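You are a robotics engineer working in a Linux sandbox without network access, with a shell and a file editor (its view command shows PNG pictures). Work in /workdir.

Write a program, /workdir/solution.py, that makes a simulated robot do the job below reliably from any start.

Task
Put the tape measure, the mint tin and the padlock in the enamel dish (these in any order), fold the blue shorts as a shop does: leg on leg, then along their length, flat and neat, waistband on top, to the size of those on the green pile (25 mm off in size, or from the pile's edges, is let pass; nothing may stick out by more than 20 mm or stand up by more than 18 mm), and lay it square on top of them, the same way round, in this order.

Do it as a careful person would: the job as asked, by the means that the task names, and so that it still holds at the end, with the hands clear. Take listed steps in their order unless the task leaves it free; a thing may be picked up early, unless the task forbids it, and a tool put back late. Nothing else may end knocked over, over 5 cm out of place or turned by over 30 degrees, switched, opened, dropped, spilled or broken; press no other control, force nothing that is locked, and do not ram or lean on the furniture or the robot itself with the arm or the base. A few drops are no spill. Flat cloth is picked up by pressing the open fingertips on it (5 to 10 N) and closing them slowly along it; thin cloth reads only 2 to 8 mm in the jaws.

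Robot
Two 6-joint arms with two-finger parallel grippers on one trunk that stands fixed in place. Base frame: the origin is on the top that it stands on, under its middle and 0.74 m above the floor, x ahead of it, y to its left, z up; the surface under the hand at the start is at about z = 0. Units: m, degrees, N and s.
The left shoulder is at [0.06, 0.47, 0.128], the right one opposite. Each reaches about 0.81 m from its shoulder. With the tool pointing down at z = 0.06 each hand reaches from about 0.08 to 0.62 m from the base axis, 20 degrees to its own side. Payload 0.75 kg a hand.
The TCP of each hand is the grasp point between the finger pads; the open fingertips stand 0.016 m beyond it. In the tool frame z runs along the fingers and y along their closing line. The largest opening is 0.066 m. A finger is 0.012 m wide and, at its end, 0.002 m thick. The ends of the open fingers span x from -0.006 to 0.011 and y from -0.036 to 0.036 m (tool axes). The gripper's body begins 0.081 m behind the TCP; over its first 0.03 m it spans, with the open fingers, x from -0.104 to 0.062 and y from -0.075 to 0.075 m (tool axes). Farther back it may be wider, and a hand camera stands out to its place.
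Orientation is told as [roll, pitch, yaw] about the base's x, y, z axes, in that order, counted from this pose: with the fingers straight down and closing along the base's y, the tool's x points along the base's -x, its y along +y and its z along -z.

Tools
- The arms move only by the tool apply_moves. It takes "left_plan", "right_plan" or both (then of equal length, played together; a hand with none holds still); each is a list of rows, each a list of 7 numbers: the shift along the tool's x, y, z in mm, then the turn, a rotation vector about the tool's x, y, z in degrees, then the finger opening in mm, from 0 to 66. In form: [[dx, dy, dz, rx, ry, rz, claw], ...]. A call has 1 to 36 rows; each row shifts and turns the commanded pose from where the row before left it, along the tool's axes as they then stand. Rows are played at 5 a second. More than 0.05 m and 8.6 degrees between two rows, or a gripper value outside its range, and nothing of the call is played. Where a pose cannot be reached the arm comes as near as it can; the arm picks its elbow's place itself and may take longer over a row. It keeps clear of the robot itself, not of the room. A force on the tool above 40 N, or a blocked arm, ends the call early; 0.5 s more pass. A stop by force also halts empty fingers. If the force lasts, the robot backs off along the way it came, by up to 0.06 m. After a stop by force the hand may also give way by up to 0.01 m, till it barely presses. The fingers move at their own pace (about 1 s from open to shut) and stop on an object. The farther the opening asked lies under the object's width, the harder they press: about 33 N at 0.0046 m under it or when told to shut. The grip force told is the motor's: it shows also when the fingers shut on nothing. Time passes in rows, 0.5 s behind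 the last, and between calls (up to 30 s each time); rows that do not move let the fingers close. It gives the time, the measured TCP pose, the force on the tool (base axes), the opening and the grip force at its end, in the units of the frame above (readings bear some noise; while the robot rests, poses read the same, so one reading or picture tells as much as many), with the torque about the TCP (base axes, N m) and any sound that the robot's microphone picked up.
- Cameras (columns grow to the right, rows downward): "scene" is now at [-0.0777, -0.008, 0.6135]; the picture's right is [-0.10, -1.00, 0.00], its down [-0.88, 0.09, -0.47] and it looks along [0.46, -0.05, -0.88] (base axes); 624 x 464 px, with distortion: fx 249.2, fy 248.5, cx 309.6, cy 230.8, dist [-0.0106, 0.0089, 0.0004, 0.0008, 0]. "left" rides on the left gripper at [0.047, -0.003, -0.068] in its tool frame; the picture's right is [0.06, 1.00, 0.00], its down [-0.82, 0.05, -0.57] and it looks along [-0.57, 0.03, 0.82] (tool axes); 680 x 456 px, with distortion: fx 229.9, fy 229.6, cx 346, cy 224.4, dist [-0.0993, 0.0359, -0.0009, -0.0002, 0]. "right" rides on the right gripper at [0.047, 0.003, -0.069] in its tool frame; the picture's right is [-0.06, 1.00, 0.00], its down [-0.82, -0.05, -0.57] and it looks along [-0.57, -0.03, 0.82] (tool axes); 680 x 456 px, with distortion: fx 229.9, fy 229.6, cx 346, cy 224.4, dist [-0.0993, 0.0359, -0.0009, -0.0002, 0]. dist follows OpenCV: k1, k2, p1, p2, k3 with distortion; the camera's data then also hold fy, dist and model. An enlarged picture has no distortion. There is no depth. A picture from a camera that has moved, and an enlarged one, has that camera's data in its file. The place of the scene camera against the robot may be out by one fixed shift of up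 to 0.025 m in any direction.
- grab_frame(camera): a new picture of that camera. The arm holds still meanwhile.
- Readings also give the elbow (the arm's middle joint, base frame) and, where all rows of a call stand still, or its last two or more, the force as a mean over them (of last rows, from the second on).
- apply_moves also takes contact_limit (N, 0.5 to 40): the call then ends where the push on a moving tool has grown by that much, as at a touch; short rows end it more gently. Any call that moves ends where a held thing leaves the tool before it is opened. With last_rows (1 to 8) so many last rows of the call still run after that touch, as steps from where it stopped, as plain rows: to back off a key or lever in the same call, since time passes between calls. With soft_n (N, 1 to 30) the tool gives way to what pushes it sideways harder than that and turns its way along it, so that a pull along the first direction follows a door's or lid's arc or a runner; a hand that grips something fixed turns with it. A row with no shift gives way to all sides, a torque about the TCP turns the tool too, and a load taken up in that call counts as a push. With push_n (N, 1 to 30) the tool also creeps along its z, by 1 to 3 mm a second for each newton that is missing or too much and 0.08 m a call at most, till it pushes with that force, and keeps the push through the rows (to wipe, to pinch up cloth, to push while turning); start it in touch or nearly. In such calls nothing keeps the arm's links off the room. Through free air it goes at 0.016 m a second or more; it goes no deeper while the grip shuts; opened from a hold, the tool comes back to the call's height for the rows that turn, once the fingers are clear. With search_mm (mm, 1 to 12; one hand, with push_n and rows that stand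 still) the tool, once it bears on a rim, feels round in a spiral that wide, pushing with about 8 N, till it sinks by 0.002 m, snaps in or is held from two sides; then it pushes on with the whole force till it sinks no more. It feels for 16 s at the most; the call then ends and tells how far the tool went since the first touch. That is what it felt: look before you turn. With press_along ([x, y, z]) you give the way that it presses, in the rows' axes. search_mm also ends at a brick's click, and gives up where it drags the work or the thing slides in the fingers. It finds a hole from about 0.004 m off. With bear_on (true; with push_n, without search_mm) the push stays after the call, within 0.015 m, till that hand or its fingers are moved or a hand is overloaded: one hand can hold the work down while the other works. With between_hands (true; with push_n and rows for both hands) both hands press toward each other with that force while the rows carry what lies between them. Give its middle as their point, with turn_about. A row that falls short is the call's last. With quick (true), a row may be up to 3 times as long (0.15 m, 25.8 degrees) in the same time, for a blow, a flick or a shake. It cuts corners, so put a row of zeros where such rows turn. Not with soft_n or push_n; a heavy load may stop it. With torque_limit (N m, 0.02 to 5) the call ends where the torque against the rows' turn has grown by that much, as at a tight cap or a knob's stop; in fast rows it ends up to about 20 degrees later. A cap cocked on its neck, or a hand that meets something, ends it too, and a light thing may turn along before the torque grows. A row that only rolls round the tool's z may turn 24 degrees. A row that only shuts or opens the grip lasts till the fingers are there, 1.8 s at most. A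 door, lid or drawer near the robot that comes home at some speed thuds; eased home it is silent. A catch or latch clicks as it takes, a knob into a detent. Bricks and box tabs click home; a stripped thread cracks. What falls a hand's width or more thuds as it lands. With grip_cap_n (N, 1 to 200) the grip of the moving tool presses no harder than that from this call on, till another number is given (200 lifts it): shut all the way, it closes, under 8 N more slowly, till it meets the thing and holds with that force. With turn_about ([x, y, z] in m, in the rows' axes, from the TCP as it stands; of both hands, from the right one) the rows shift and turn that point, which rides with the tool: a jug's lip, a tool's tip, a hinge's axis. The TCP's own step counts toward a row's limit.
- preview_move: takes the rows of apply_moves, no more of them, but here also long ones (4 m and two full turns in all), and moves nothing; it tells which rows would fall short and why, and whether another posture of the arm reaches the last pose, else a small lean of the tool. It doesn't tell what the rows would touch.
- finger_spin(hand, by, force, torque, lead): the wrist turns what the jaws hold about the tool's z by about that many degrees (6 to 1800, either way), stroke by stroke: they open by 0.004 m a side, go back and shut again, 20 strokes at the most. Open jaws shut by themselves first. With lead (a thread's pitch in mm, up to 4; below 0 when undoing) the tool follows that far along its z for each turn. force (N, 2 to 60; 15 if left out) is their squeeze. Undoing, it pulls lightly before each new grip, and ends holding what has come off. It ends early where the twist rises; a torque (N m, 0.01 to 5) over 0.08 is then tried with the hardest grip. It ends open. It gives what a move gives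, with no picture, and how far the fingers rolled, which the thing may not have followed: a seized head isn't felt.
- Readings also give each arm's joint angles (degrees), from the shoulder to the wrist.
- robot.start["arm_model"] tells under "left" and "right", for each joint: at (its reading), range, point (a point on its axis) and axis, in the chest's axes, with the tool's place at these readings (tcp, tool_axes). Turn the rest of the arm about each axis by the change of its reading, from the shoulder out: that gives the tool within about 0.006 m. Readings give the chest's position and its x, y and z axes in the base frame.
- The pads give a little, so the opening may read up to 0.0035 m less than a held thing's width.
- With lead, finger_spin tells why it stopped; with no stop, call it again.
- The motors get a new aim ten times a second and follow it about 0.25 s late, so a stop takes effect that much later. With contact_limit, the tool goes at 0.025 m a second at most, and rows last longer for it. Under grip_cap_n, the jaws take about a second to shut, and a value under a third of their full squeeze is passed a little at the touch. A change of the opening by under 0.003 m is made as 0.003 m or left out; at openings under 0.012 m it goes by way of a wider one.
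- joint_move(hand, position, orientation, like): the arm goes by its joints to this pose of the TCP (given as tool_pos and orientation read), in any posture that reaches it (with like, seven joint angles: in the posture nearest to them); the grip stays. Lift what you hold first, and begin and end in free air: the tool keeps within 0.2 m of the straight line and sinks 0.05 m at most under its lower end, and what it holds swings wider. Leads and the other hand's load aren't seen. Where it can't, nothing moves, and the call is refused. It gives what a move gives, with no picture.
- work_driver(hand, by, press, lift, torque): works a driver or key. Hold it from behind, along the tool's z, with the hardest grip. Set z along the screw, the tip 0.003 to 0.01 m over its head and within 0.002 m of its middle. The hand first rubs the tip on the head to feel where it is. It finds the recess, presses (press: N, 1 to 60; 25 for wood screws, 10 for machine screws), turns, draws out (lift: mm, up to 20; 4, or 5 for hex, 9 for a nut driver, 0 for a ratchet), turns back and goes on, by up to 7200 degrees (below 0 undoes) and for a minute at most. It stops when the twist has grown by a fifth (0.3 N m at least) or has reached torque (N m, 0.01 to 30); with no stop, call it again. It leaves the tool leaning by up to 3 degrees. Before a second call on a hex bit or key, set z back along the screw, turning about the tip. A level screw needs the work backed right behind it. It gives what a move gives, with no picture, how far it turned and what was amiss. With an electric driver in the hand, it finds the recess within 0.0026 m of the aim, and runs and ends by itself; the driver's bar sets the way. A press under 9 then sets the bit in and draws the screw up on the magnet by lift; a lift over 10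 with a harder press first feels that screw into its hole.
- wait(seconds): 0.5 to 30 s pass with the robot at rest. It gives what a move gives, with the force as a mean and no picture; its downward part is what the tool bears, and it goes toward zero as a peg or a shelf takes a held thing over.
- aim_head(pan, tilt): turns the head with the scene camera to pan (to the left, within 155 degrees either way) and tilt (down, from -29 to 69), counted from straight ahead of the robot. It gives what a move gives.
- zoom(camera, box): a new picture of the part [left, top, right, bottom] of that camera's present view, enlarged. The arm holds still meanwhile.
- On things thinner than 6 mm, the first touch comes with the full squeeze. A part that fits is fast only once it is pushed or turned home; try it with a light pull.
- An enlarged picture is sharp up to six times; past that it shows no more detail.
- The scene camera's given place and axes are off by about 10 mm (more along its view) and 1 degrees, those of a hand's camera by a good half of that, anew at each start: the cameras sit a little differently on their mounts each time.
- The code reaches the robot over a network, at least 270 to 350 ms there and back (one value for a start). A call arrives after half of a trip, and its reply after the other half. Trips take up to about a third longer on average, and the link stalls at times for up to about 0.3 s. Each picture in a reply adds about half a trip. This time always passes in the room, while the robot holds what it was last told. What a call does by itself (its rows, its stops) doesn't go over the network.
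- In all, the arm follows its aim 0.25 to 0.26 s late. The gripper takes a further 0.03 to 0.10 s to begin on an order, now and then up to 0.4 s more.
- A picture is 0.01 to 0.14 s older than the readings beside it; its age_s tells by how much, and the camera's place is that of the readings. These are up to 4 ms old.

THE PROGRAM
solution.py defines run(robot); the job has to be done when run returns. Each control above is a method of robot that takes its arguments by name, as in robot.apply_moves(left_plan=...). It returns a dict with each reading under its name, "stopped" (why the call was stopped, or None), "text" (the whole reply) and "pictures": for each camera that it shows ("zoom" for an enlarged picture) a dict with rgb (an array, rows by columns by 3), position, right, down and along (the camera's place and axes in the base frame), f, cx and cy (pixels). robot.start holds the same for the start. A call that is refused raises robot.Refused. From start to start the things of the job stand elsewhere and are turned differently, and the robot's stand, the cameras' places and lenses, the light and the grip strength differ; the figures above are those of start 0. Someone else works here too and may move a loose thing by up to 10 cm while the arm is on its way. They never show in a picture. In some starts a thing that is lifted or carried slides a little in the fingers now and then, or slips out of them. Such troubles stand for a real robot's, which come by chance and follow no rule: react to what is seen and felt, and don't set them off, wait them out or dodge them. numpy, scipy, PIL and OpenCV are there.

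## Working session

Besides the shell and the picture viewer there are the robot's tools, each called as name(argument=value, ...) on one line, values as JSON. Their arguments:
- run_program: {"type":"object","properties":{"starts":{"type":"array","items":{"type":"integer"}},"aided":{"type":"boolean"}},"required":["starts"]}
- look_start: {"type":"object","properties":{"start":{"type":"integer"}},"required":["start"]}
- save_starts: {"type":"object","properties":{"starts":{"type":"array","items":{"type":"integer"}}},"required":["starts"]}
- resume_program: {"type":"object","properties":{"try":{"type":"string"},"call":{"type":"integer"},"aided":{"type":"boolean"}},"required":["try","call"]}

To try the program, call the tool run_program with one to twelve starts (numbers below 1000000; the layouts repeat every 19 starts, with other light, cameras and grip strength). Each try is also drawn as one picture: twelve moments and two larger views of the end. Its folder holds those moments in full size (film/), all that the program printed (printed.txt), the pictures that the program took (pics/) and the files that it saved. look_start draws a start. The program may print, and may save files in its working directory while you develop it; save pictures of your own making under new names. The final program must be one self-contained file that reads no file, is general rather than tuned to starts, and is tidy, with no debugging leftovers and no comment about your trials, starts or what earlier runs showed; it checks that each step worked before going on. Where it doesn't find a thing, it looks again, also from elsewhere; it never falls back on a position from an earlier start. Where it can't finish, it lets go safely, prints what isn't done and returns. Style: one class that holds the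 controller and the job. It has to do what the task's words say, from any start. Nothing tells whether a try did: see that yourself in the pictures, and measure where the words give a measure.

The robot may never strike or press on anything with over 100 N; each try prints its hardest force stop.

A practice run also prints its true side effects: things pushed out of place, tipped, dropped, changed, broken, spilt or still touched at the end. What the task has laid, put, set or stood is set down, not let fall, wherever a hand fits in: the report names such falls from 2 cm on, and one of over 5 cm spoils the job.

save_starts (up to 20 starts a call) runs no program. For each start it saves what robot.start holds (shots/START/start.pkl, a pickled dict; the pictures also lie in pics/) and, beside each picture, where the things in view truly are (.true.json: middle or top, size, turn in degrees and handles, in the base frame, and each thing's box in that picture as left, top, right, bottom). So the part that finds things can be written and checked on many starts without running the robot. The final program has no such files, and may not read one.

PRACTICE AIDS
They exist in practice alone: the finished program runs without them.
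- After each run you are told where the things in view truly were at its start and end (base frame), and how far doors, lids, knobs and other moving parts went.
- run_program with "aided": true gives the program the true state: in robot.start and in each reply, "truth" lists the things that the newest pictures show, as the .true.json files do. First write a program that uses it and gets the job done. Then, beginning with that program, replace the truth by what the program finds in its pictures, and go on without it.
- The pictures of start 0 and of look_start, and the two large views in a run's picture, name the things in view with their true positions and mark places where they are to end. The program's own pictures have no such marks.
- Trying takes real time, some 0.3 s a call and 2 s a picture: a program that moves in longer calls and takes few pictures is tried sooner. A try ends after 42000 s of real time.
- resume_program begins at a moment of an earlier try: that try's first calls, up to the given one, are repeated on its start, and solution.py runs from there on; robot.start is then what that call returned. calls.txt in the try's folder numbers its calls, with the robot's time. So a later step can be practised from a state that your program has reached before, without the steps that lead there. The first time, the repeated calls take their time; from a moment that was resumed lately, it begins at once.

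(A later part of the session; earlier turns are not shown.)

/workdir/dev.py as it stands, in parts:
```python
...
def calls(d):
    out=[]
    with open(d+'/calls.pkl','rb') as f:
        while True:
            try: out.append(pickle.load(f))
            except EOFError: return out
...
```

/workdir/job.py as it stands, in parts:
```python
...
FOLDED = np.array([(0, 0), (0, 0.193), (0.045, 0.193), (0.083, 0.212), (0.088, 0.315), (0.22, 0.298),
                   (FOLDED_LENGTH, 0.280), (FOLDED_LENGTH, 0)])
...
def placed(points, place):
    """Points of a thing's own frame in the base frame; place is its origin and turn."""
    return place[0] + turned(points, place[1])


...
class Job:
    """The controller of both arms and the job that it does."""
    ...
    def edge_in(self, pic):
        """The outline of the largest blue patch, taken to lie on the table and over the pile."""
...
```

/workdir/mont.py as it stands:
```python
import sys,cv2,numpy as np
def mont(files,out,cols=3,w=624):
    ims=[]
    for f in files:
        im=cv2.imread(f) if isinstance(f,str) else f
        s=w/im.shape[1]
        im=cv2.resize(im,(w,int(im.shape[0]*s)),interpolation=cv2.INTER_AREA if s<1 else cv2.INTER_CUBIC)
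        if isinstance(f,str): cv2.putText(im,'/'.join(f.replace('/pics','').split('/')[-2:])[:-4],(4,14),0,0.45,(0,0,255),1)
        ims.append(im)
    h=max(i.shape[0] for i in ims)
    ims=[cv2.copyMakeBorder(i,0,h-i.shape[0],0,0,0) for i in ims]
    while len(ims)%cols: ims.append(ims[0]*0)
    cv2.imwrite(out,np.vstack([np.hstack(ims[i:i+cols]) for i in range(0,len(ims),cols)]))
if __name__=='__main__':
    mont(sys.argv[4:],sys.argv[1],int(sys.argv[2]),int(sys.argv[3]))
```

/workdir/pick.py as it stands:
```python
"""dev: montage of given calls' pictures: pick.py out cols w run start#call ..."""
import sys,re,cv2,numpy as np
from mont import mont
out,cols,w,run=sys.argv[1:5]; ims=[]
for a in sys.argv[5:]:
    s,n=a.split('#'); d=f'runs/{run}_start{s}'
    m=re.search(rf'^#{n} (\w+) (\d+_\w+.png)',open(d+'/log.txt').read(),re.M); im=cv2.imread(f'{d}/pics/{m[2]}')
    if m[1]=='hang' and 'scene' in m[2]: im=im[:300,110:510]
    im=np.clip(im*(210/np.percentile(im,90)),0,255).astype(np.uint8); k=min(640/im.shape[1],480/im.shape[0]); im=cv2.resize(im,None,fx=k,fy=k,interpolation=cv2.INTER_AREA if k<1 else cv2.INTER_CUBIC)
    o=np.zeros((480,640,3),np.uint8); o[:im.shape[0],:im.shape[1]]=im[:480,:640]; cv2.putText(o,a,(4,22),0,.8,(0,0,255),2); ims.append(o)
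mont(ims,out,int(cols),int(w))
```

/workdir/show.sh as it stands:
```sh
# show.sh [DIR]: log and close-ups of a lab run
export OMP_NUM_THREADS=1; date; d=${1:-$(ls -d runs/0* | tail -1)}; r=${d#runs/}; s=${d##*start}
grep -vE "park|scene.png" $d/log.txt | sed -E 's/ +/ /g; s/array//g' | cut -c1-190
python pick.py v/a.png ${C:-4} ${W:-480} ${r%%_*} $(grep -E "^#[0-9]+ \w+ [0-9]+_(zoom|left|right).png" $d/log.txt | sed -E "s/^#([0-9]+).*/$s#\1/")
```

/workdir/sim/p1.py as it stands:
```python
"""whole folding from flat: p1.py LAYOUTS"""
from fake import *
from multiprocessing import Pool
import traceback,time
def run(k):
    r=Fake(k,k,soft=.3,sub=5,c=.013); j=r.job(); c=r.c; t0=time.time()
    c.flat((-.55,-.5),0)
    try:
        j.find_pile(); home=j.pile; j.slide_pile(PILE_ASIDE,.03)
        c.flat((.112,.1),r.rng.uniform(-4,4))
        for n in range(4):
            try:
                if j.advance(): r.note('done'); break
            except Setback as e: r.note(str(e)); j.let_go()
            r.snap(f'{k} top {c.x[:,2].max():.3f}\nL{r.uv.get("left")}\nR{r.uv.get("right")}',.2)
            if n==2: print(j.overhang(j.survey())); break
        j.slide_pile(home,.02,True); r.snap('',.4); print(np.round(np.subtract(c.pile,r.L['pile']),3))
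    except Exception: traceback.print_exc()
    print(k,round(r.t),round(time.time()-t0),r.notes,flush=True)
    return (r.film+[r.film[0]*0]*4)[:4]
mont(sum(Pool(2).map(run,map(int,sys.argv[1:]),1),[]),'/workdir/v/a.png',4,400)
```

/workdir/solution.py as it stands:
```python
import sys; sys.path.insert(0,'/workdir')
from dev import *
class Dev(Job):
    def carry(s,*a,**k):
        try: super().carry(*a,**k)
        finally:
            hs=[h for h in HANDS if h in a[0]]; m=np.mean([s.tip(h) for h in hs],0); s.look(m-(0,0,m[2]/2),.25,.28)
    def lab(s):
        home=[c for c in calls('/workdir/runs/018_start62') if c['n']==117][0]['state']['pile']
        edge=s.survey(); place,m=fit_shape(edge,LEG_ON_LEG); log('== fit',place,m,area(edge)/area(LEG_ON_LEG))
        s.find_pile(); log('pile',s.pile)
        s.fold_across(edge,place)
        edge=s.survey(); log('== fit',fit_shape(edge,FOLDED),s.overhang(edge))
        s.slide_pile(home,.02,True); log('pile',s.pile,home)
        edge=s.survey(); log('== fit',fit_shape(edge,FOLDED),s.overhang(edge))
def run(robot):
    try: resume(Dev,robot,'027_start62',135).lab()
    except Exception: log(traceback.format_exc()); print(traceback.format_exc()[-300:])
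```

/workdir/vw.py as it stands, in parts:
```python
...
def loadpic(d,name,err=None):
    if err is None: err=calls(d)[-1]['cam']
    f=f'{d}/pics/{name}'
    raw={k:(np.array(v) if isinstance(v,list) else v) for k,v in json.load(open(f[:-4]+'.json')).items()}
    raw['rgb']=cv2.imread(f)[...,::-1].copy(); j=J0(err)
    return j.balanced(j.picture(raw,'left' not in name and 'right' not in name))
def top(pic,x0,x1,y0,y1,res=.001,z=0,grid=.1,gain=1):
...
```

```bash
cd /workdir && sh show.sh
```

```text
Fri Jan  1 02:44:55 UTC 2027
#138 survey 176_zoom.png ([[0.567, 0.017, 0.03], [0.58, 0.117, 0.004], [0.129, -0.022, 0.01], [0.161, 0.012, 0.017]], [0.137, -0.165, 0.021], 0.46, 0.044)
== fit (([ 0.1278, -0.1789]), 0.2514800698774064) 0.01910085021426276 0.9345003103740733
#139 find_pile 177_zoom.png ([[0.567, 0.017, 0.03], [0.58, 0.117, 0.004], [0.129, -0.022, 0.01], [0.161, 0.012, 0.017]], [0.137, -0.165, 0.021], 0.46, 0.044)
pile (([0.1662, 0.1957]), -11.462125783854038)
#140 265.1|25 pinch l p=[0.41 0.089 0.019] e=[ 1. 4. -1.] F=[-0.8, 1.8, 11.2] w=50.2 
#140 265.1|25 pinch r p=[ 0.404 -0.168 0.018] e=[-1. -2. -3.] F=[0.4, 0.0, 1.8] w=39.7 
#141 267.6|84 pinch l p=[0.412 0.079 0.021] e=[4. 7. 0.] F=[-2.3, 5.0, 7.8] w=8.4 
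#141 267.6|84 pinch r p=[ 0.409 -0.156 0.02 ] e=[ 3. -3. -1.] F=[-1.6, -4.2, 11.3] w=4.0 
#142 270.7|169 carry l p=[0.333 0.083 0.355] e=[ 1. -2. -7.] F=[-3.3, 4.7, -6.0] w=3.7 
#142 270.7|169 carry r p=[ 0.33 -0.159 0.35 ] e=[ 2. -1. -12.] F=[-1.2, -1.3, -4.8] w=4.0 
#143 carry 181_zoom.png ([[0.387, 0.119, 0.192], [0.328, 0.112, 0.198], [0.324, -0.045, 0.075], [0.266, -0.022, 0.112]], [0.294, -0.19, 0.109], 0.13, 0.361)
#144 274.8|319 carry l p=[0.237 0.448 0.355] e=[ 2. -1. 1.] F=[0.7, -1.4, 1.3] w=3.7 
#144 274.8|319 carry r p=[0.187 0.203 0.328] e=[ 0. 1. -23.] F=[-2.3, -5.6, -4.0] w=4.0 
#145 carry 184_zoom.png ([[0.303, 0.481, 0.194], [0.243, 0.487, 0.2], [0.202, 0.344, 0.064], [0.144, 0.37, 0.107]], [0.15, 0.201, 0.09], 0.14, 0.36)
#146 277.9|439 carry l p=[0.361 0.422 0.194] e=[-4. -1. 2.] F=[-0.7, -1.4, 0.4] w=3.7 
#146 277.9|439 carry r p=[0.312 0.18 0.189] e=[ -2. 1. -19.] F=[-2.4, -8.0, -3.5] w=3.7 
#147 carry 186_zoom.png ([[0.417, 0.445, 0.034], [0.364, 0.456, 0.037], [0.211, 0.327, 0.036], [0.179, 0.345, 0.019]], [0.205, 0.167, 0.035], 0.22, 0.197)
#148 280.6|557 carry l p=[0.466 0.4 0.083] e=[-8. -1. -4.] F=[-4.4, -1.8, -0.5] w=3.7 
#148 280.6|557 carry r p=[0.417 0.156 0.081] e=[ -5. -1. -16.] F=[-4.1, -6.4, -0.6] w=3.7 
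#149 carry 188_zoom.png ([[0.417, 0.444, 0.043], [0.375, 0.455, 0.045], [0.212, 0.327, 0.036], [0.195, 0.347, 0.045]], [0.205, 0.168, 0.038], 0.3, 0.096)
#150 282.4|632 settle l p=[0.482 0.4 0.067] e=[-8. -0. -4.] F=[-4.5, -0.5, 0.7] w=3.7 
#150 282.4|632 settle r p=[0.43 0.158 0.07 ] e=[-6. 1. -9.] F=[0.1, 0.8, 2.3] w=3.7 
#151 284.2|682 release l p=[0.484 0.4 0.067] e=[-7. -1. -4.] F=[2.4, 0.8, -0.5] w=15.5 
#151 284.2|682 release r p=[0.431 0.158 0.068] e=[ -4. 1. -11.] F=[0.5, 1.9, 1.1] w=15.8 
#152 285.7|717 settle l p=[0.49 0.436 0.066] e=[-6. -3. -5.] F=[-5.0, -0.9, -0.3] w=15.5 
#152 285.7|717 settle r p=[0.423 0.114 0.044] e=[ -4. -1. -29.] F=[3.3, 6.2, -1.0] w=15.8 
#157 survey 197_zoom.png ([[0.417, 0.443, 0.043], [0.376, 0.455, 0.046], [0.213, 0.328, 0.037], [0.213, 0.351, 0.048]], [0.204, 0.17, 0.041], 0.31, 0.087)
== fit ((([0.2252, 0.1838]), -9.19619218424137), 0.04291831749130044) [-0.0113 0.016 0.0655 0.0023]
#158 find_pile 198_zoom.png ([[0.417, 0.443, 0.043], [0.376, 0.455, 0.046], [0.213, 0.328, 0.037], [0.213, 0.351, 0.048]], [0.204, 0.17, 0.041], 0.31, 0.087)
#159 298.0|763 push_pile l p=[0.35 0.128 0.02 ] e=[-3. -0. -3.] F=[0.0, -0.1, 1.5] w=65.7 
#160 302.7|895 push_pile l p=[0.395 0.409 0.036] e=[-7. 3. -9.] F=[-1.8, 2.1, -2.0] w=65.7 
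#163 find_pile 203_zoom.png ([[0.395, 0.735, 0.043], [0.352, 0.735, 0.046], [0.23, 0.567, 0.037], [0.224, 0.589, 0.048]], [0.266, 0.413, 0.042], 0.31, 0.087)
#164 311.2|937 push_pile l p=[0.473 0.418 0.02 ] e=[-2. -2. -3.] F=[0.4, -1.2, 1.3] w=65.7 
#165 313.6|992 push_pile l p=[0.436 0.415 0.031] e=[ -7. 4. -14.] F=[-0.1, 0.4, -1.8] w=65.7 
#168 find_pile 209_zoom.png ([[0.385, 0.745, 0.043], [0.342, 0.743, 0.046], [0.232, 0.568, 0.037], [0.223, 0.589, 0.048]], [0.277, 0.416, 0.042], 0.31, 0.087)
#169 323.9|1029 push_pile l p=[0.433 0.79 0.02 ] e=[-3. 1. -3.] F=[0.6, 0.9, 0.9] w=65.7 
#170 326.3|1093 push_pile l p=[0.406 0.781 0.038] e=[-2. -5. -7.] F=[-3.6, -4.0, -0.3] w=65.7 
#173 find_pile 215_zoom.png ([[0.391, 0.725, 0.043], [0.349, 0.724, 0.046], [0.23, 0.555, 0.037], [0.223, 0.576, 0.048]], [0.269, 0.401, 0.042], 0.31, 0.087)
#174 335.0|1120 push_pile l p=[0.476 0.408 0.021] e=[-1. -2. -2.] F=[1.6, 0.4, 1.9] w=65.7 
#175 337.3|1174 push_pile l p=[0.438 0.415 0.032] e=[ -6. 4. -13.] F=[-0.9, 0.2, -2.9] w=65.7 
#178 find_pile 220_zoom.png ([[0.378, 0.74, 0.043], [0.336, 0.735, 0.046], [0.233, 0.556, 0.037], [0.224, 0.577, 0.048]], [0.284, 0.406, 0.042], 0.31, 0.087)
#179 345.5|1202 push_pile l p=[0.309 0.394 0.023] e=[-1. -3. 0.] F=[1.3, -0.7, 1.2] w=65.7 
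#180 347.8|1254 push_pile l p=[0.254 0.394 0.042] e=[-4. 5. -3.] F=[-1.2, 1.1, 0.0] w=65.7 
Traceback (most recent call last):
 File "solution.py", line 17, in run
 try: resume(Dev,robot,'027_start62',135).lab()
 ~~~~~~~~~~~~~~~~~~~~~~~~~~~~~~~~~~~~~~~^^
 File "solution.py", line 14, in lab
 s.slide_pile(home,.02,True); log('pile',s.pile,home)
 ~~~~~~~~~~~~^^^^^^^^^^^^^^^
 File "/workdir/job.py", line 1012, in slide_pile
 raise Unfinished("the pile could not be slid to its place")
job.Unfinished: the pile could not be slid to its place
```

View /workdir/v/a.png

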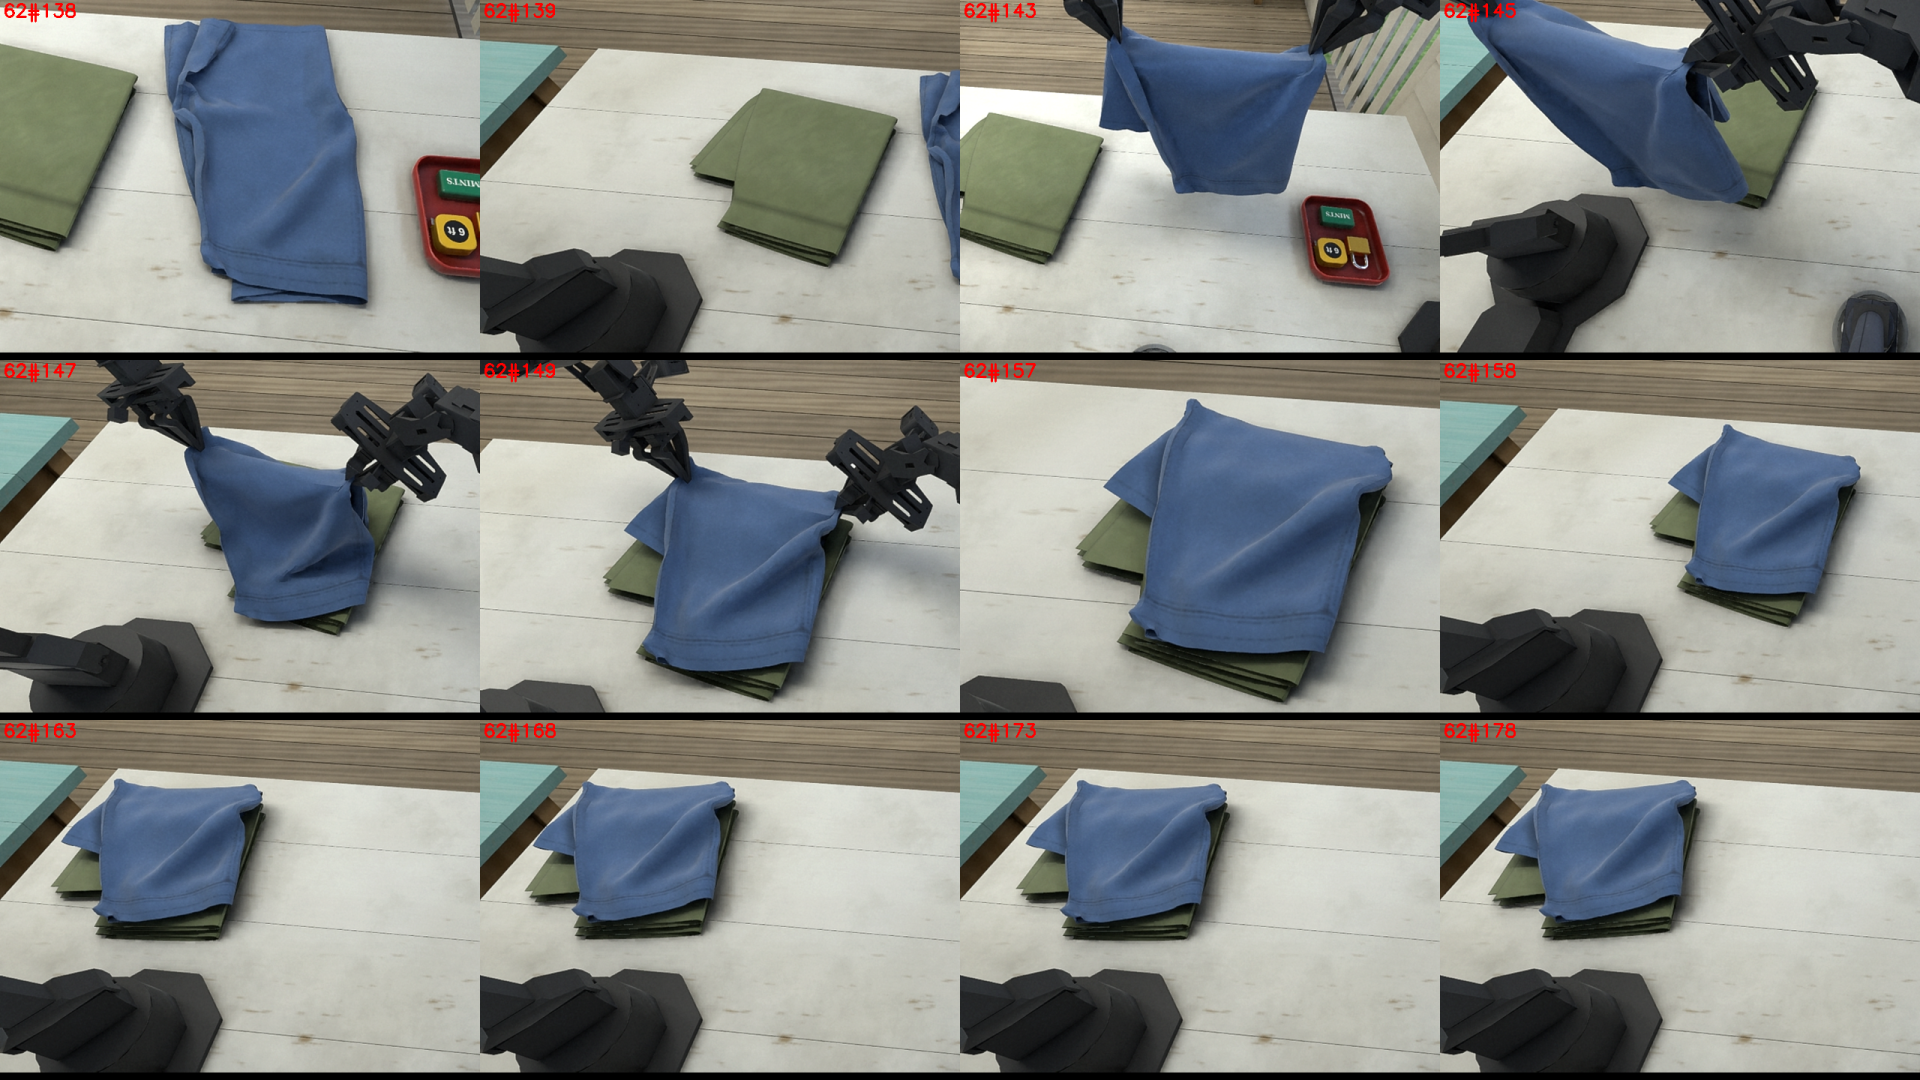

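```bash
cd /workdir; ls runs/029_start62 runs/029_start62/film; cat vw.py t_corn.py
```

```text
runs/029_start62:
calls.pkl
calls.txt
film
film.png
log.txt
pics
printed.txt
solution.py

runs/029_start62/film:
00_258s.png
01_259s.png
02_259s.png
03_259s.png
04_275s.png
05_292s.png
06_292s.png
07_311s.png
08_328s.png
09_328s.png
10_346s.png
11_352s.png
"""dev: load a run's picture with its calibration, top views"""
import json,cv2,numpy as np,glob
from dev import *
class J0(Job):
    def __init__(s,err): s.camera_error=err
def loadpic(d,name,err=None):
    if err is None: err=calls(d)[-1]['cam']
    f=f'{d}/pics/{name}'
    raw={k:(np.array(v) if isinstance(v,list) else v) for k,v in json.load(open(f[:-4]+'.json')).items()}
    raw['rgb']=cv2.imread(f)[...,::-1].copy(); j=J0(err)
    return j.balanced(j.picture(raw,'left' not in name and 'right' not in name))
def top(pic,x0,x1,y0,y1,res=.001,z=0,grid=.1,gain=1):
    xs=np.arange(x1,x0,-res); ys=np.arange(y1,y0,-res); X,Y=np.meshgrid(xs,ys,indexing='ij')
    u=project(pic,np.c_[X.ravel(),Y.ravel(),np.full(X.size,z)]).reshape(*X.shape,2).astype(np.float32)
    im=cv2.remap(pic['raw']['rgb'][...,::-1].copy(),u[...,0],u[...,1],cv2.INTER_CUBIC)
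    im=np.clip(im*float(gain),0,255).astype(np.uint8)
    if grid:
        for x in np.arange(np.ceil(x0/grid)*grid,x1,grid):
            r=int(round((x1-x)/res)); cv2.putText(im,f'{x:.2f}',(0,r),0,.4,(0,0,255))
            for y in np.arange(np.ceil(y0/grid)*grid,y1,grid):
                c=int(round((y1-y)/res)); cv2.drawMarker(im,(c,r),(0,0,255),0,7)
        for y in np.arange(np.ceil(y0/grid)*grid,y1,grid): cv2.putText(im,f'{y:.2f}',(int((y1-y)/res),len(xs)-4),0,.4,(0,0,255))
    return im
"""t_corn.py DIR#CALL ...: top views with the found corners and the pile template"""
import sys
from dev import *
from vw import loadpic,top
from mont import mont
def state(d,n):
    c=[c for c in calls('runs/'+d) if c['n']==n][0]; j=Job.__new__(Job); vars(j).update(c['state']); j.reading=c['reply']
    pic=loadpic('runs/'+d,c['pic'],c['cam']); j.overview=pic
    return j,c,pic
if __name__=='__main__':
  ims=[]
  for a in sys.argv[1:]:
    d,n=a.split('#'); j,c,pic=state(d,int(n)); edge=j.edge_in(pic); place,m=fit_shape(edge,FOLDED); co=j.corners(edge,place)
    t=[t for t in c['reply'].get('truth',[]) if 'blue' in t['name']]
    y1=j.pile[0][1]+.42
    im=top(pic,.1,.65,y1-.7,y1); px=lambda p:(int((y1-p[1])*1000),int((.65-p[0])*1000))
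    cv2.polylines(im,[np.array([px(p) for p in placed(FOLDED,j.pile)])],True,(0,255,0),1)
    for p in co: cv2.circle(im,px(p),4,(0,0,255),-1)
    for p in (t[0]['corners']+t[0]['own_corners'] if t else []): cv2.circle(im,px(p),4,(0,255,255),1)
    cv2.putText(im,a,(4,40),0,.6,(0,0,255),2); ims.append(im)
  mont(ims,'v/a.png',min(len(ims),3),640)
```

View /workdir/runs/029_start62/film.png

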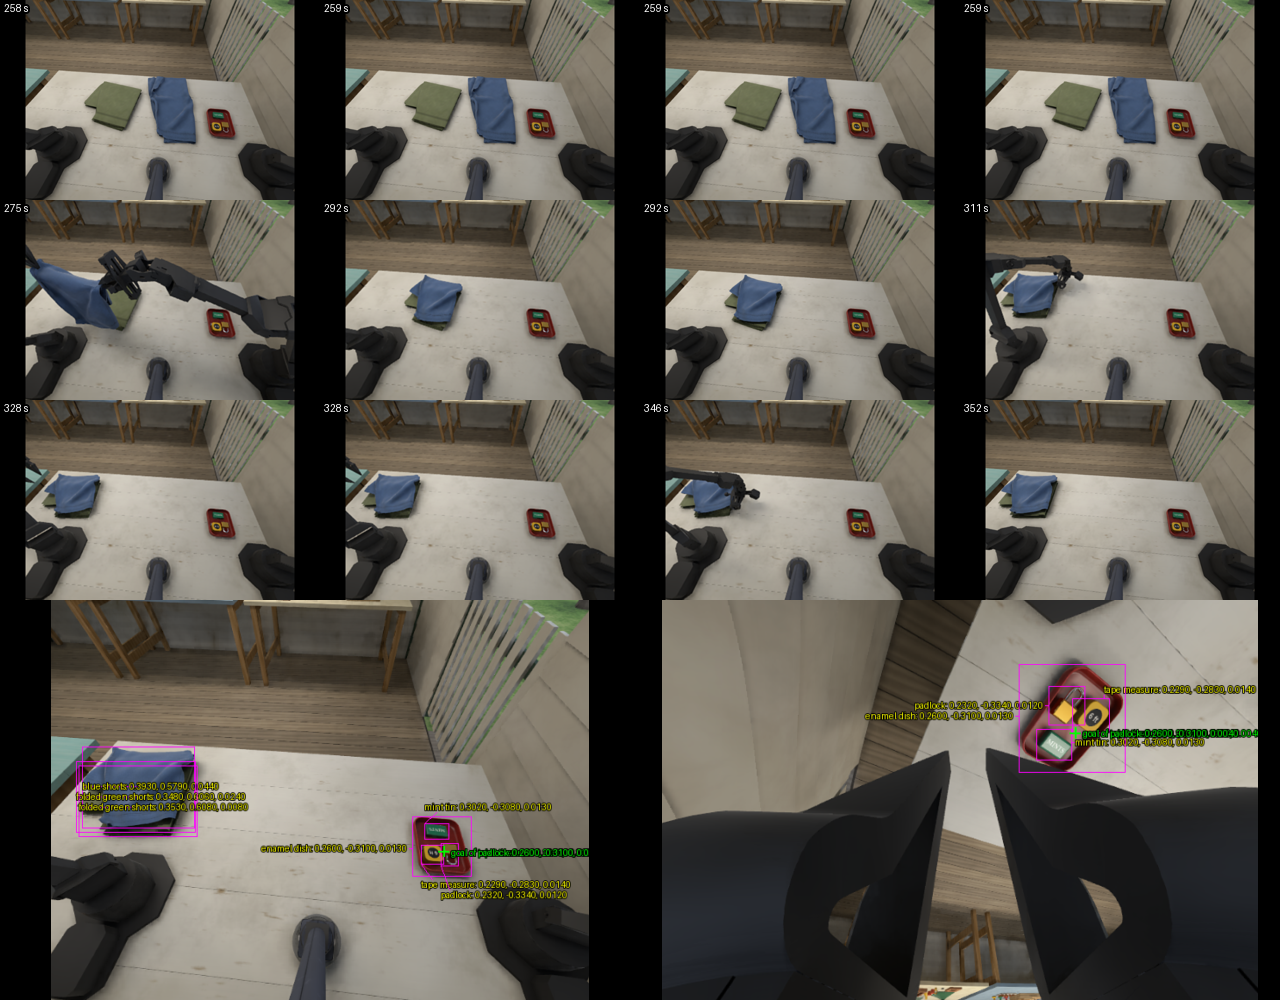

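```bash
cd /workdir && export OMP_NUM_THREADS=1 && cat > t_corn.py <<'E'
"""t_corn.py DIR#CALL[@z] ...: top views with the found outline, true corners and the pile template"""
import sys
from dev import *
from vw import loadpic,top
from mont import mont
def state(d,n):
    c=[c for c in calls('runs/'+d) if c['n']==n][0]; j=Job.__new__(Job); vars(j).update(c['state']); j.reading=c['reply']
    pic=loadpic('runs/'+d,c['pic'],c['cam']); j.overview=pic
    return j,c,pic
if __name__=='__main__':
  ims=[]
  for a in sys.argv[1:]:
    b,z=(a+'@0').split('@')[:2]; d,n=b.split('#'); j,c,pic=state(d,int(n)); edge=j.edge_in(pic)
    t=[t for t in c['reply'].get('truth',[]) if 'blue' in t['name']]
    y1=(edge[:,1].max()+edge[:,1].min())/2+.35
    im=top(pic,.1,.65,y1-.7,y1,z=float(z),gain=1.3); px=lambda p:(int((y1-p[1])*1000),int((.65-p[0])*1000))
    cv2.polylines(im,[np.array([px(p) for p in placed(FOLDED,j.pile)])],True,(0,255,0),1)
    for p in (t[0]['corners'] if t else []): cv2.circle(im,px(p),5,(0,0,255),1)
    for p in (t[0]['own_corners']+[t[0]['neck']] if t else []): cv2.circle(im,px(p),3,(0,255,255),-1)
    cv2.putText(im,a,(4,40),0,.6,(0,0,255),2); ims.append(im)
  mont(ims,'v/a.png',min(len(ims),3),640)
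E
python t_corn.py 029_start62#138 029_start62#157@.045 019_start62#137@.012; python - <<'E'
from dev import *
for d,n in(('029_start62',138),('029_start62',157),('019_start62',137)):
  for c in calls('runs/'+d):
    if c['n']==n:
        for t in c['reply']['truth']:
            if 'shorts' in t['name']: print(t)
E
```

```text
{'name': 'blue shorts', 'centre': [0.364, -0.044, 0.008], 'corners': [[0.136, -0.171, 0.014], [0.589, -0.137, 0.015], [0.578, 0.131, 0.002], [0.125, -0.015, 0.006]], 'top_z': 0.044, 'own_corners': [[0.567, 0.017, 0.03], [0.58, 0.117, 0.004], [0.129, -0.022, 0.01], [0.161, 0.012, 0.017]], 'lies_open': 0.46, 'neck': [0.137, -0.165, 0.021]}
{'name': 'folded green shorts', 'centre': [0.337, 0.323, 0.024], 'size': [0.317, 0.278, 0.016], 'yaw': 80.0, 'tilt': 0, 'foot_top_z': [0.016, 0.032]}
{'name': 'folded green shorts', 'centre': [0.343, 0.325, 0.008], 'size': [0.317, 0.278, 0.016], 'yaw': 78.0, 'tilt': 0, 'foot_top_z': [-0.003, 0.018]}
{'name': 'blue shorts', 'centre': [0.372, 0.284, 0.044], 'corners': [[0.449, 0.142, 0.048], [0.523, 0.413, 0.041], [0.216, 0.36, 0.047], [0.204, 0.17, 0.041]], 'top_z': 0.087, 'own_corners': [[0.417, 0.443, 0.043], [0.376, 0.455, 0.046], [0.213, 0.328, 0.037], [0.213, 0.351, 0.048]], 'lies_open': 0.31, 'neck': [0.204, 0.17, 0.041]}
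{'name': 'folded green shorts', 'centre': [0.337, 0.323, 0.024], 'size': [0.317, 0.278, 0.016], 'yaw': 80.0, 'tilt': 0, 'foot_top_z': [0.016, 0.032]}
{'name': 'folded green shorts', 'centre': [0.343, 0.325, 0.008], 'size': [0.317, 0.278, 0.016], 'yaw': 78.0, 'tilt': 0, 'foot_top_z': [-0.003, 0.018]}
{'name': 'blue shorts', 'centre': [0.389, 0.352, 0.015], 'corners': [[0.466, 0.206, 0.017], [0.533, 0.48, 0.01], [0.384, 0.527, 0.036], [0.216, 0.248, 0.015]], 'top_z': 0.069, 'own_corners': [[0.384, 0.527, 0.036], [0.365, 0.514, 0.055], [0.251, 0.407, 0.008], [0.257, 0.415, 0.022]], 'lies_open': 0.3, 'neck': [0.216, 0.248, 0.015]}
{'name': 'folded green shorts', 'centre': [0.335, 0.604, 0.024], 'size': [0.317, 0.278, 0.016], 'yaw': 98.0, 'tilt': 0, 'foot_top_z': [0.016, 0.032]}
{'name': 'folded green shorts', 'centre': [0.34, 0.613, 0.008], 'size': [0.317, 0.278, 0.016], 'yaw': 95.0, 'tilt': 0, 'foot_top_z': [-0.003, 0.018]}Traceback (most recent call last):
  File "/workdir/t_corn.py", line 13, in <module>
    b,z=(a+'@0').split('@')[:2]; d,n=b.split('#'); j,c,pic=state(d,int(n)); edge=j.edge_in(pic)
                                                           ~~~~~^^^^^^^^^^
  File "/workdir/t_corn.py", line 8, in state
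    pic=loadpic('runs/'+d,c['pic'],c['cam']); j.overview=pic
  File "/workdir/vw.py", line 9, in loadpic
    raw={k:(np.array(v) if isinstance(v,list) else v) for k,v in json.load(open(f[:-4]+'.json')).items()}
                                                                           ~~~~^^^^^^^^^^^^^^^^
FileNotFoundError: [Errno 2] No such file or directory: 'runs/019_start62/pics/.json'
```

View /workdir/v/a.png

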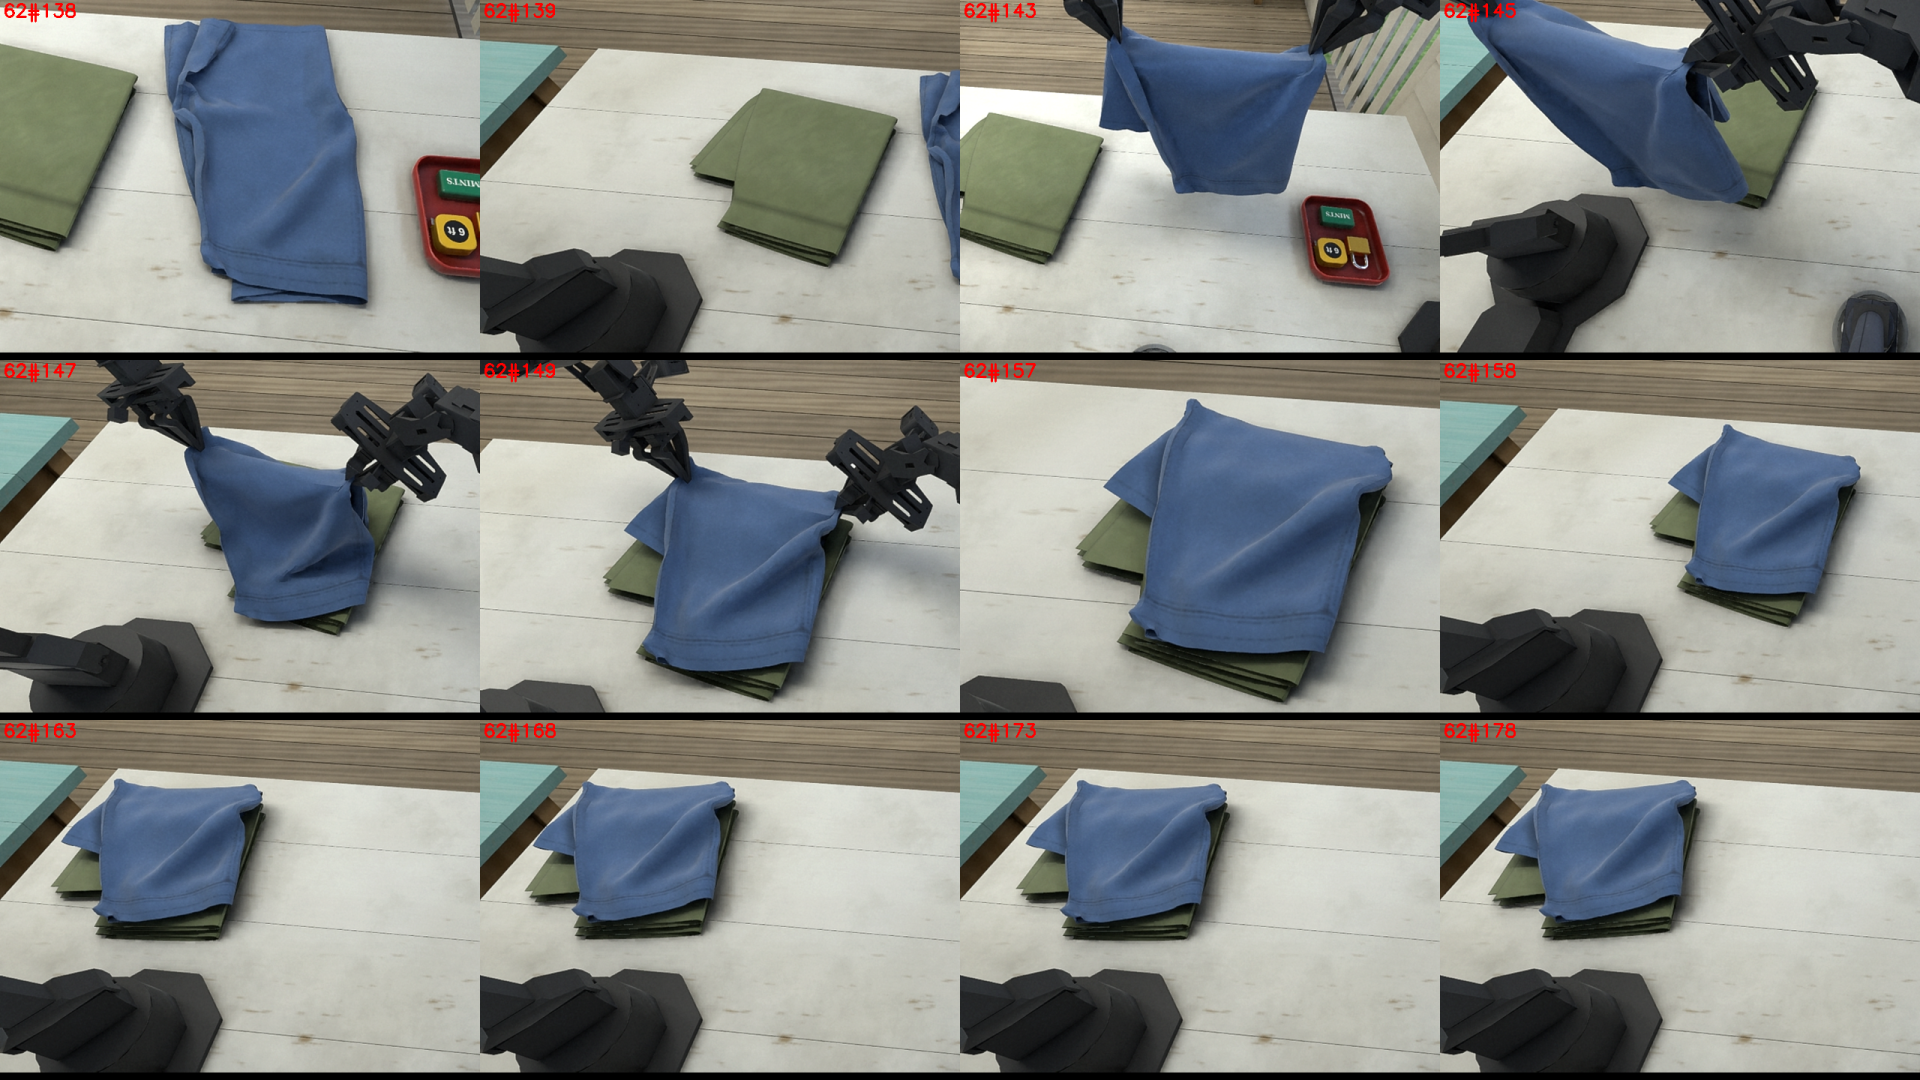

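```bash
cd /workdir && export OMP_NUM_THREADS=1 && python t_corn.py 029_start62#138 029_start62#157@.045 029_start62#139@.03 && cp v/a.png v/b.png
```

```text
(no output)
```

View /workdir/v/b.png

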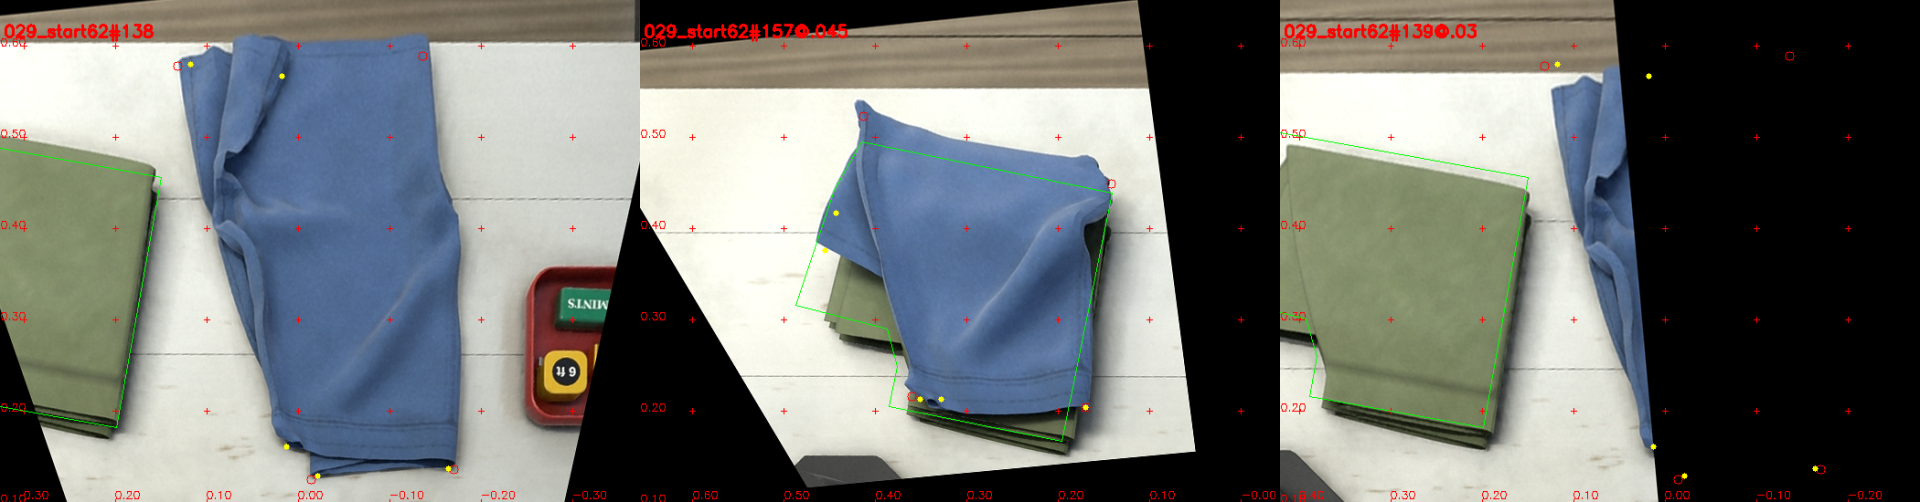

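```bash
cd /workdir && export OMP_NUM_THREADS=1 && cat lab3.py; C=4 sh show.sh runs/018_start62; grep -n "def fold_legs" -A32 src_024/40_cloth.py
```

```text
import sys; sys.path.insert(0,'/workdir')
from dev import *
class Dev(Job):
    def settle(s,tips,**k):
        super().settle(tips,**k)
        m=np.mean([s.tip(h) for h in tips],0); s.look(m,.2,.16)
    def lab(s):
        for shape,action in((FLAT,s.fold_legs),(LEG_ON_LEG,None)):
            edge=s.survey(); place,m=fit_shape(edge,shape); log('== fit',place,m,area(edge)/area(shape))
            if m>.07: return
            if action: action(edge,place)
def run(robot):
    try: resume(Dev,robot,'015_start62',102).lab()
    except Exception: log(traceback.format_exc()); print(traceback.format_exc()[-300:])
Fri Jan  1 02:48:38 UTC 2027
#105 survey 134_zoom.png ([[0.555, -0.231, 0.007], [0.603, 0.345, 0.004], [0.125, 0.28, 0.012], [0.115, -0.082, 0.01]], [0.113, 0.105, 0.002], 0.94, 0.027)
== fit (([0.1092, 0.095 ]), -3.744253755616667) 0.014004950187380847 0.9562566601965404
#106 199.6|32 pinch l p=[ 0.363 -0.182 0.02 ] e=[-4. -4. 5.] F=[-3.7, 6.0, 8.7] w=38.1 
#106 199.6|32 pinch r p=[ 0.12 -0.069 0.017] e=[ 0. -0. -3.] F=[0.1, 0.2, 2.7] w=36.6 
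#107 201.5|62 pinch l p=[ 0.371 -0.176 0.02 ] e=[-5. -7. 5.] F=[2.0, -7.5, 8.4] w=4.0 
#108 203.9|96 pinch r p=[ 0.126 -0.059 0.015] e=[-1. -0. -5.] F=[-1.1, -4.7, 8.9] w=4.0 
#109 208.8|230 carry l p=[0.412 0.327 0.04 ] e=[-1. -3. -8.] F=[4.5, -2.1, -1.5] w=1.9 
#109 208.8|230 carry r p=[0.141 0.252 0.028] e=[ 3. -4. -15.] F=[-0.9, -7.9, 0.6] w=3.4 
#110 209.9|252 settle l p=[0.413 0.328 0.036] e=[-1. -4. -2.] F=[1.4, -1.1, 1.8] w=1.9 
#110 209.9|252 settle r p=[0.141 0.257 0.022] e=[ 6. -3. -17.] F=[0.2, 4.8, 0.0] w=3.4 
#111 settle 141_zoom.png ([[0.579, 0.252, 0.033], [0.596, 0.349, 0.005], [0.121, 0.267, 0.008], [0.165, 0.25, 0.023]], [0.112, 0.129, 0.022], 0.44, 0.041)
#112 211.8|287 release l p=[0.413 0.329 0.036] e=[-1. -3. -2.] F=[-0.3, -1.3, 2.2] w=16.1 
#112 211.8|287 release r p=[0.14 0.258 0.02 ] e=[ 4. -2. -20.] F=[0.1, 6.2, 0.0] w=16.4 
#113 213.3|309 settle l p=[0.408 0.37 0.024] e=[-2. -2. -8.] F=[3.4, -2.0, -0.9] w=16.1 
#113 213.3|309 settle r p=[0.131 0.292 0.035] e=[ 5. -3. -6.] F=[0.7, -8.1, 6.0] w=16.4 
#114 settle 144_zoom.png ([[0.572, 0.253, 0.031], [0.596, 0.349, 0.005], [0.122, 0.266, 0.01], [0.159, 0.301, 0.016]], [0.112, 0.133, 0.021], 0.45, 0.043)
#119 survey 150_zoom.png ([[0.572, 0.253, 0.031], [0.596, 0.349, 0.005], [0.122, 0.266, 0.01], [0.159, 0.3, 0.017]], [0.111, 0.127, 0.021], 0.46, 0.043)
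== fit (([0.1065, 0.1137]), -6.781216841293851) 0.017859952274826316 0.9346046568378213
372:    def fold_legs(self, edge, place):
373-        """Turn the right half over onto the left one, in a low arc that bows toward the hems."""
374-        for thigh in np.arange(0.42, 0.24, -0.01):
375-            seams = self.side_points(edge, place, thigh)
376-            if distance(seams[0], SHOULDER["left"][:2]) < 0.742:
377-                break
378-        own = within(edge, place)
379-        corners = placed([own[np.argmax(own @ (-1, 0.6 * side))] + (0.012, 0) for side in (-1, 1)], place)
380-        grips = {"left": self.edge_grip("left", seams[0], place[1] + 50, 36),
381-                 "right": self.edge_grip("right", corners[0], place[1] + 60, 36, 0)}
382-        self.take(grips, edge)
383-        starts = {h: (self.tip(h), self.aim[h][1]) for h in HANDS}
384-        ends = {"left": (seams[1] + turned((0.008, -0.014), place[1]), tool_axes(place[1] + 20)),
385-                "right": (corners[1] + turned((0.002, -0.014), place[1]), tool_axes(place[1] + 20))}
386-        ends = {h: (at(point, self.floor(point) + 0.014), axes) for h, (point, axes) in ends.items()}
387-        legs = []
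388-        for angle in np.linspace(0, np.pi, 7)[1:]:
389-            share, leg = (1 - np.cos(angle)) / 2, {}
390-            for hand in HANDS:
391-                (start, axes), (goal, last_axes) = starts[hand], ends[hand]
392-                bow = at(0.10 * heading(place[1]), 0.12 * distance(start, goal))
393-                turn = Rot.from_rotvec(share * Rot.from_matrix(last_axes @ axes.T).as_rotvec()).as_matrix()
394-                tip = start + share * (goal + 0.018 * UP - start) + np.sin(angle) * bow
395-                leg[hand] = (*self.reaching(hand, tip, turn @ axes), None)
396-            legs.append(leg)
397-        self.carry(*legs, speed=0.17)
398-        self.release({h: goal for h, (goal, _) in ends.items()}, {"left": place[1] + 100, "right": place[1] + 105})
399-
400-    def plan_pull(self, place, grips):
401-        """The cost, grip and path of the best way to pull the folded shorts onto the pile."""
402-        plans = []
403-        for grip in grips:
404-            start, goal = placed(grip, place), placed(grip, self.pile)
```

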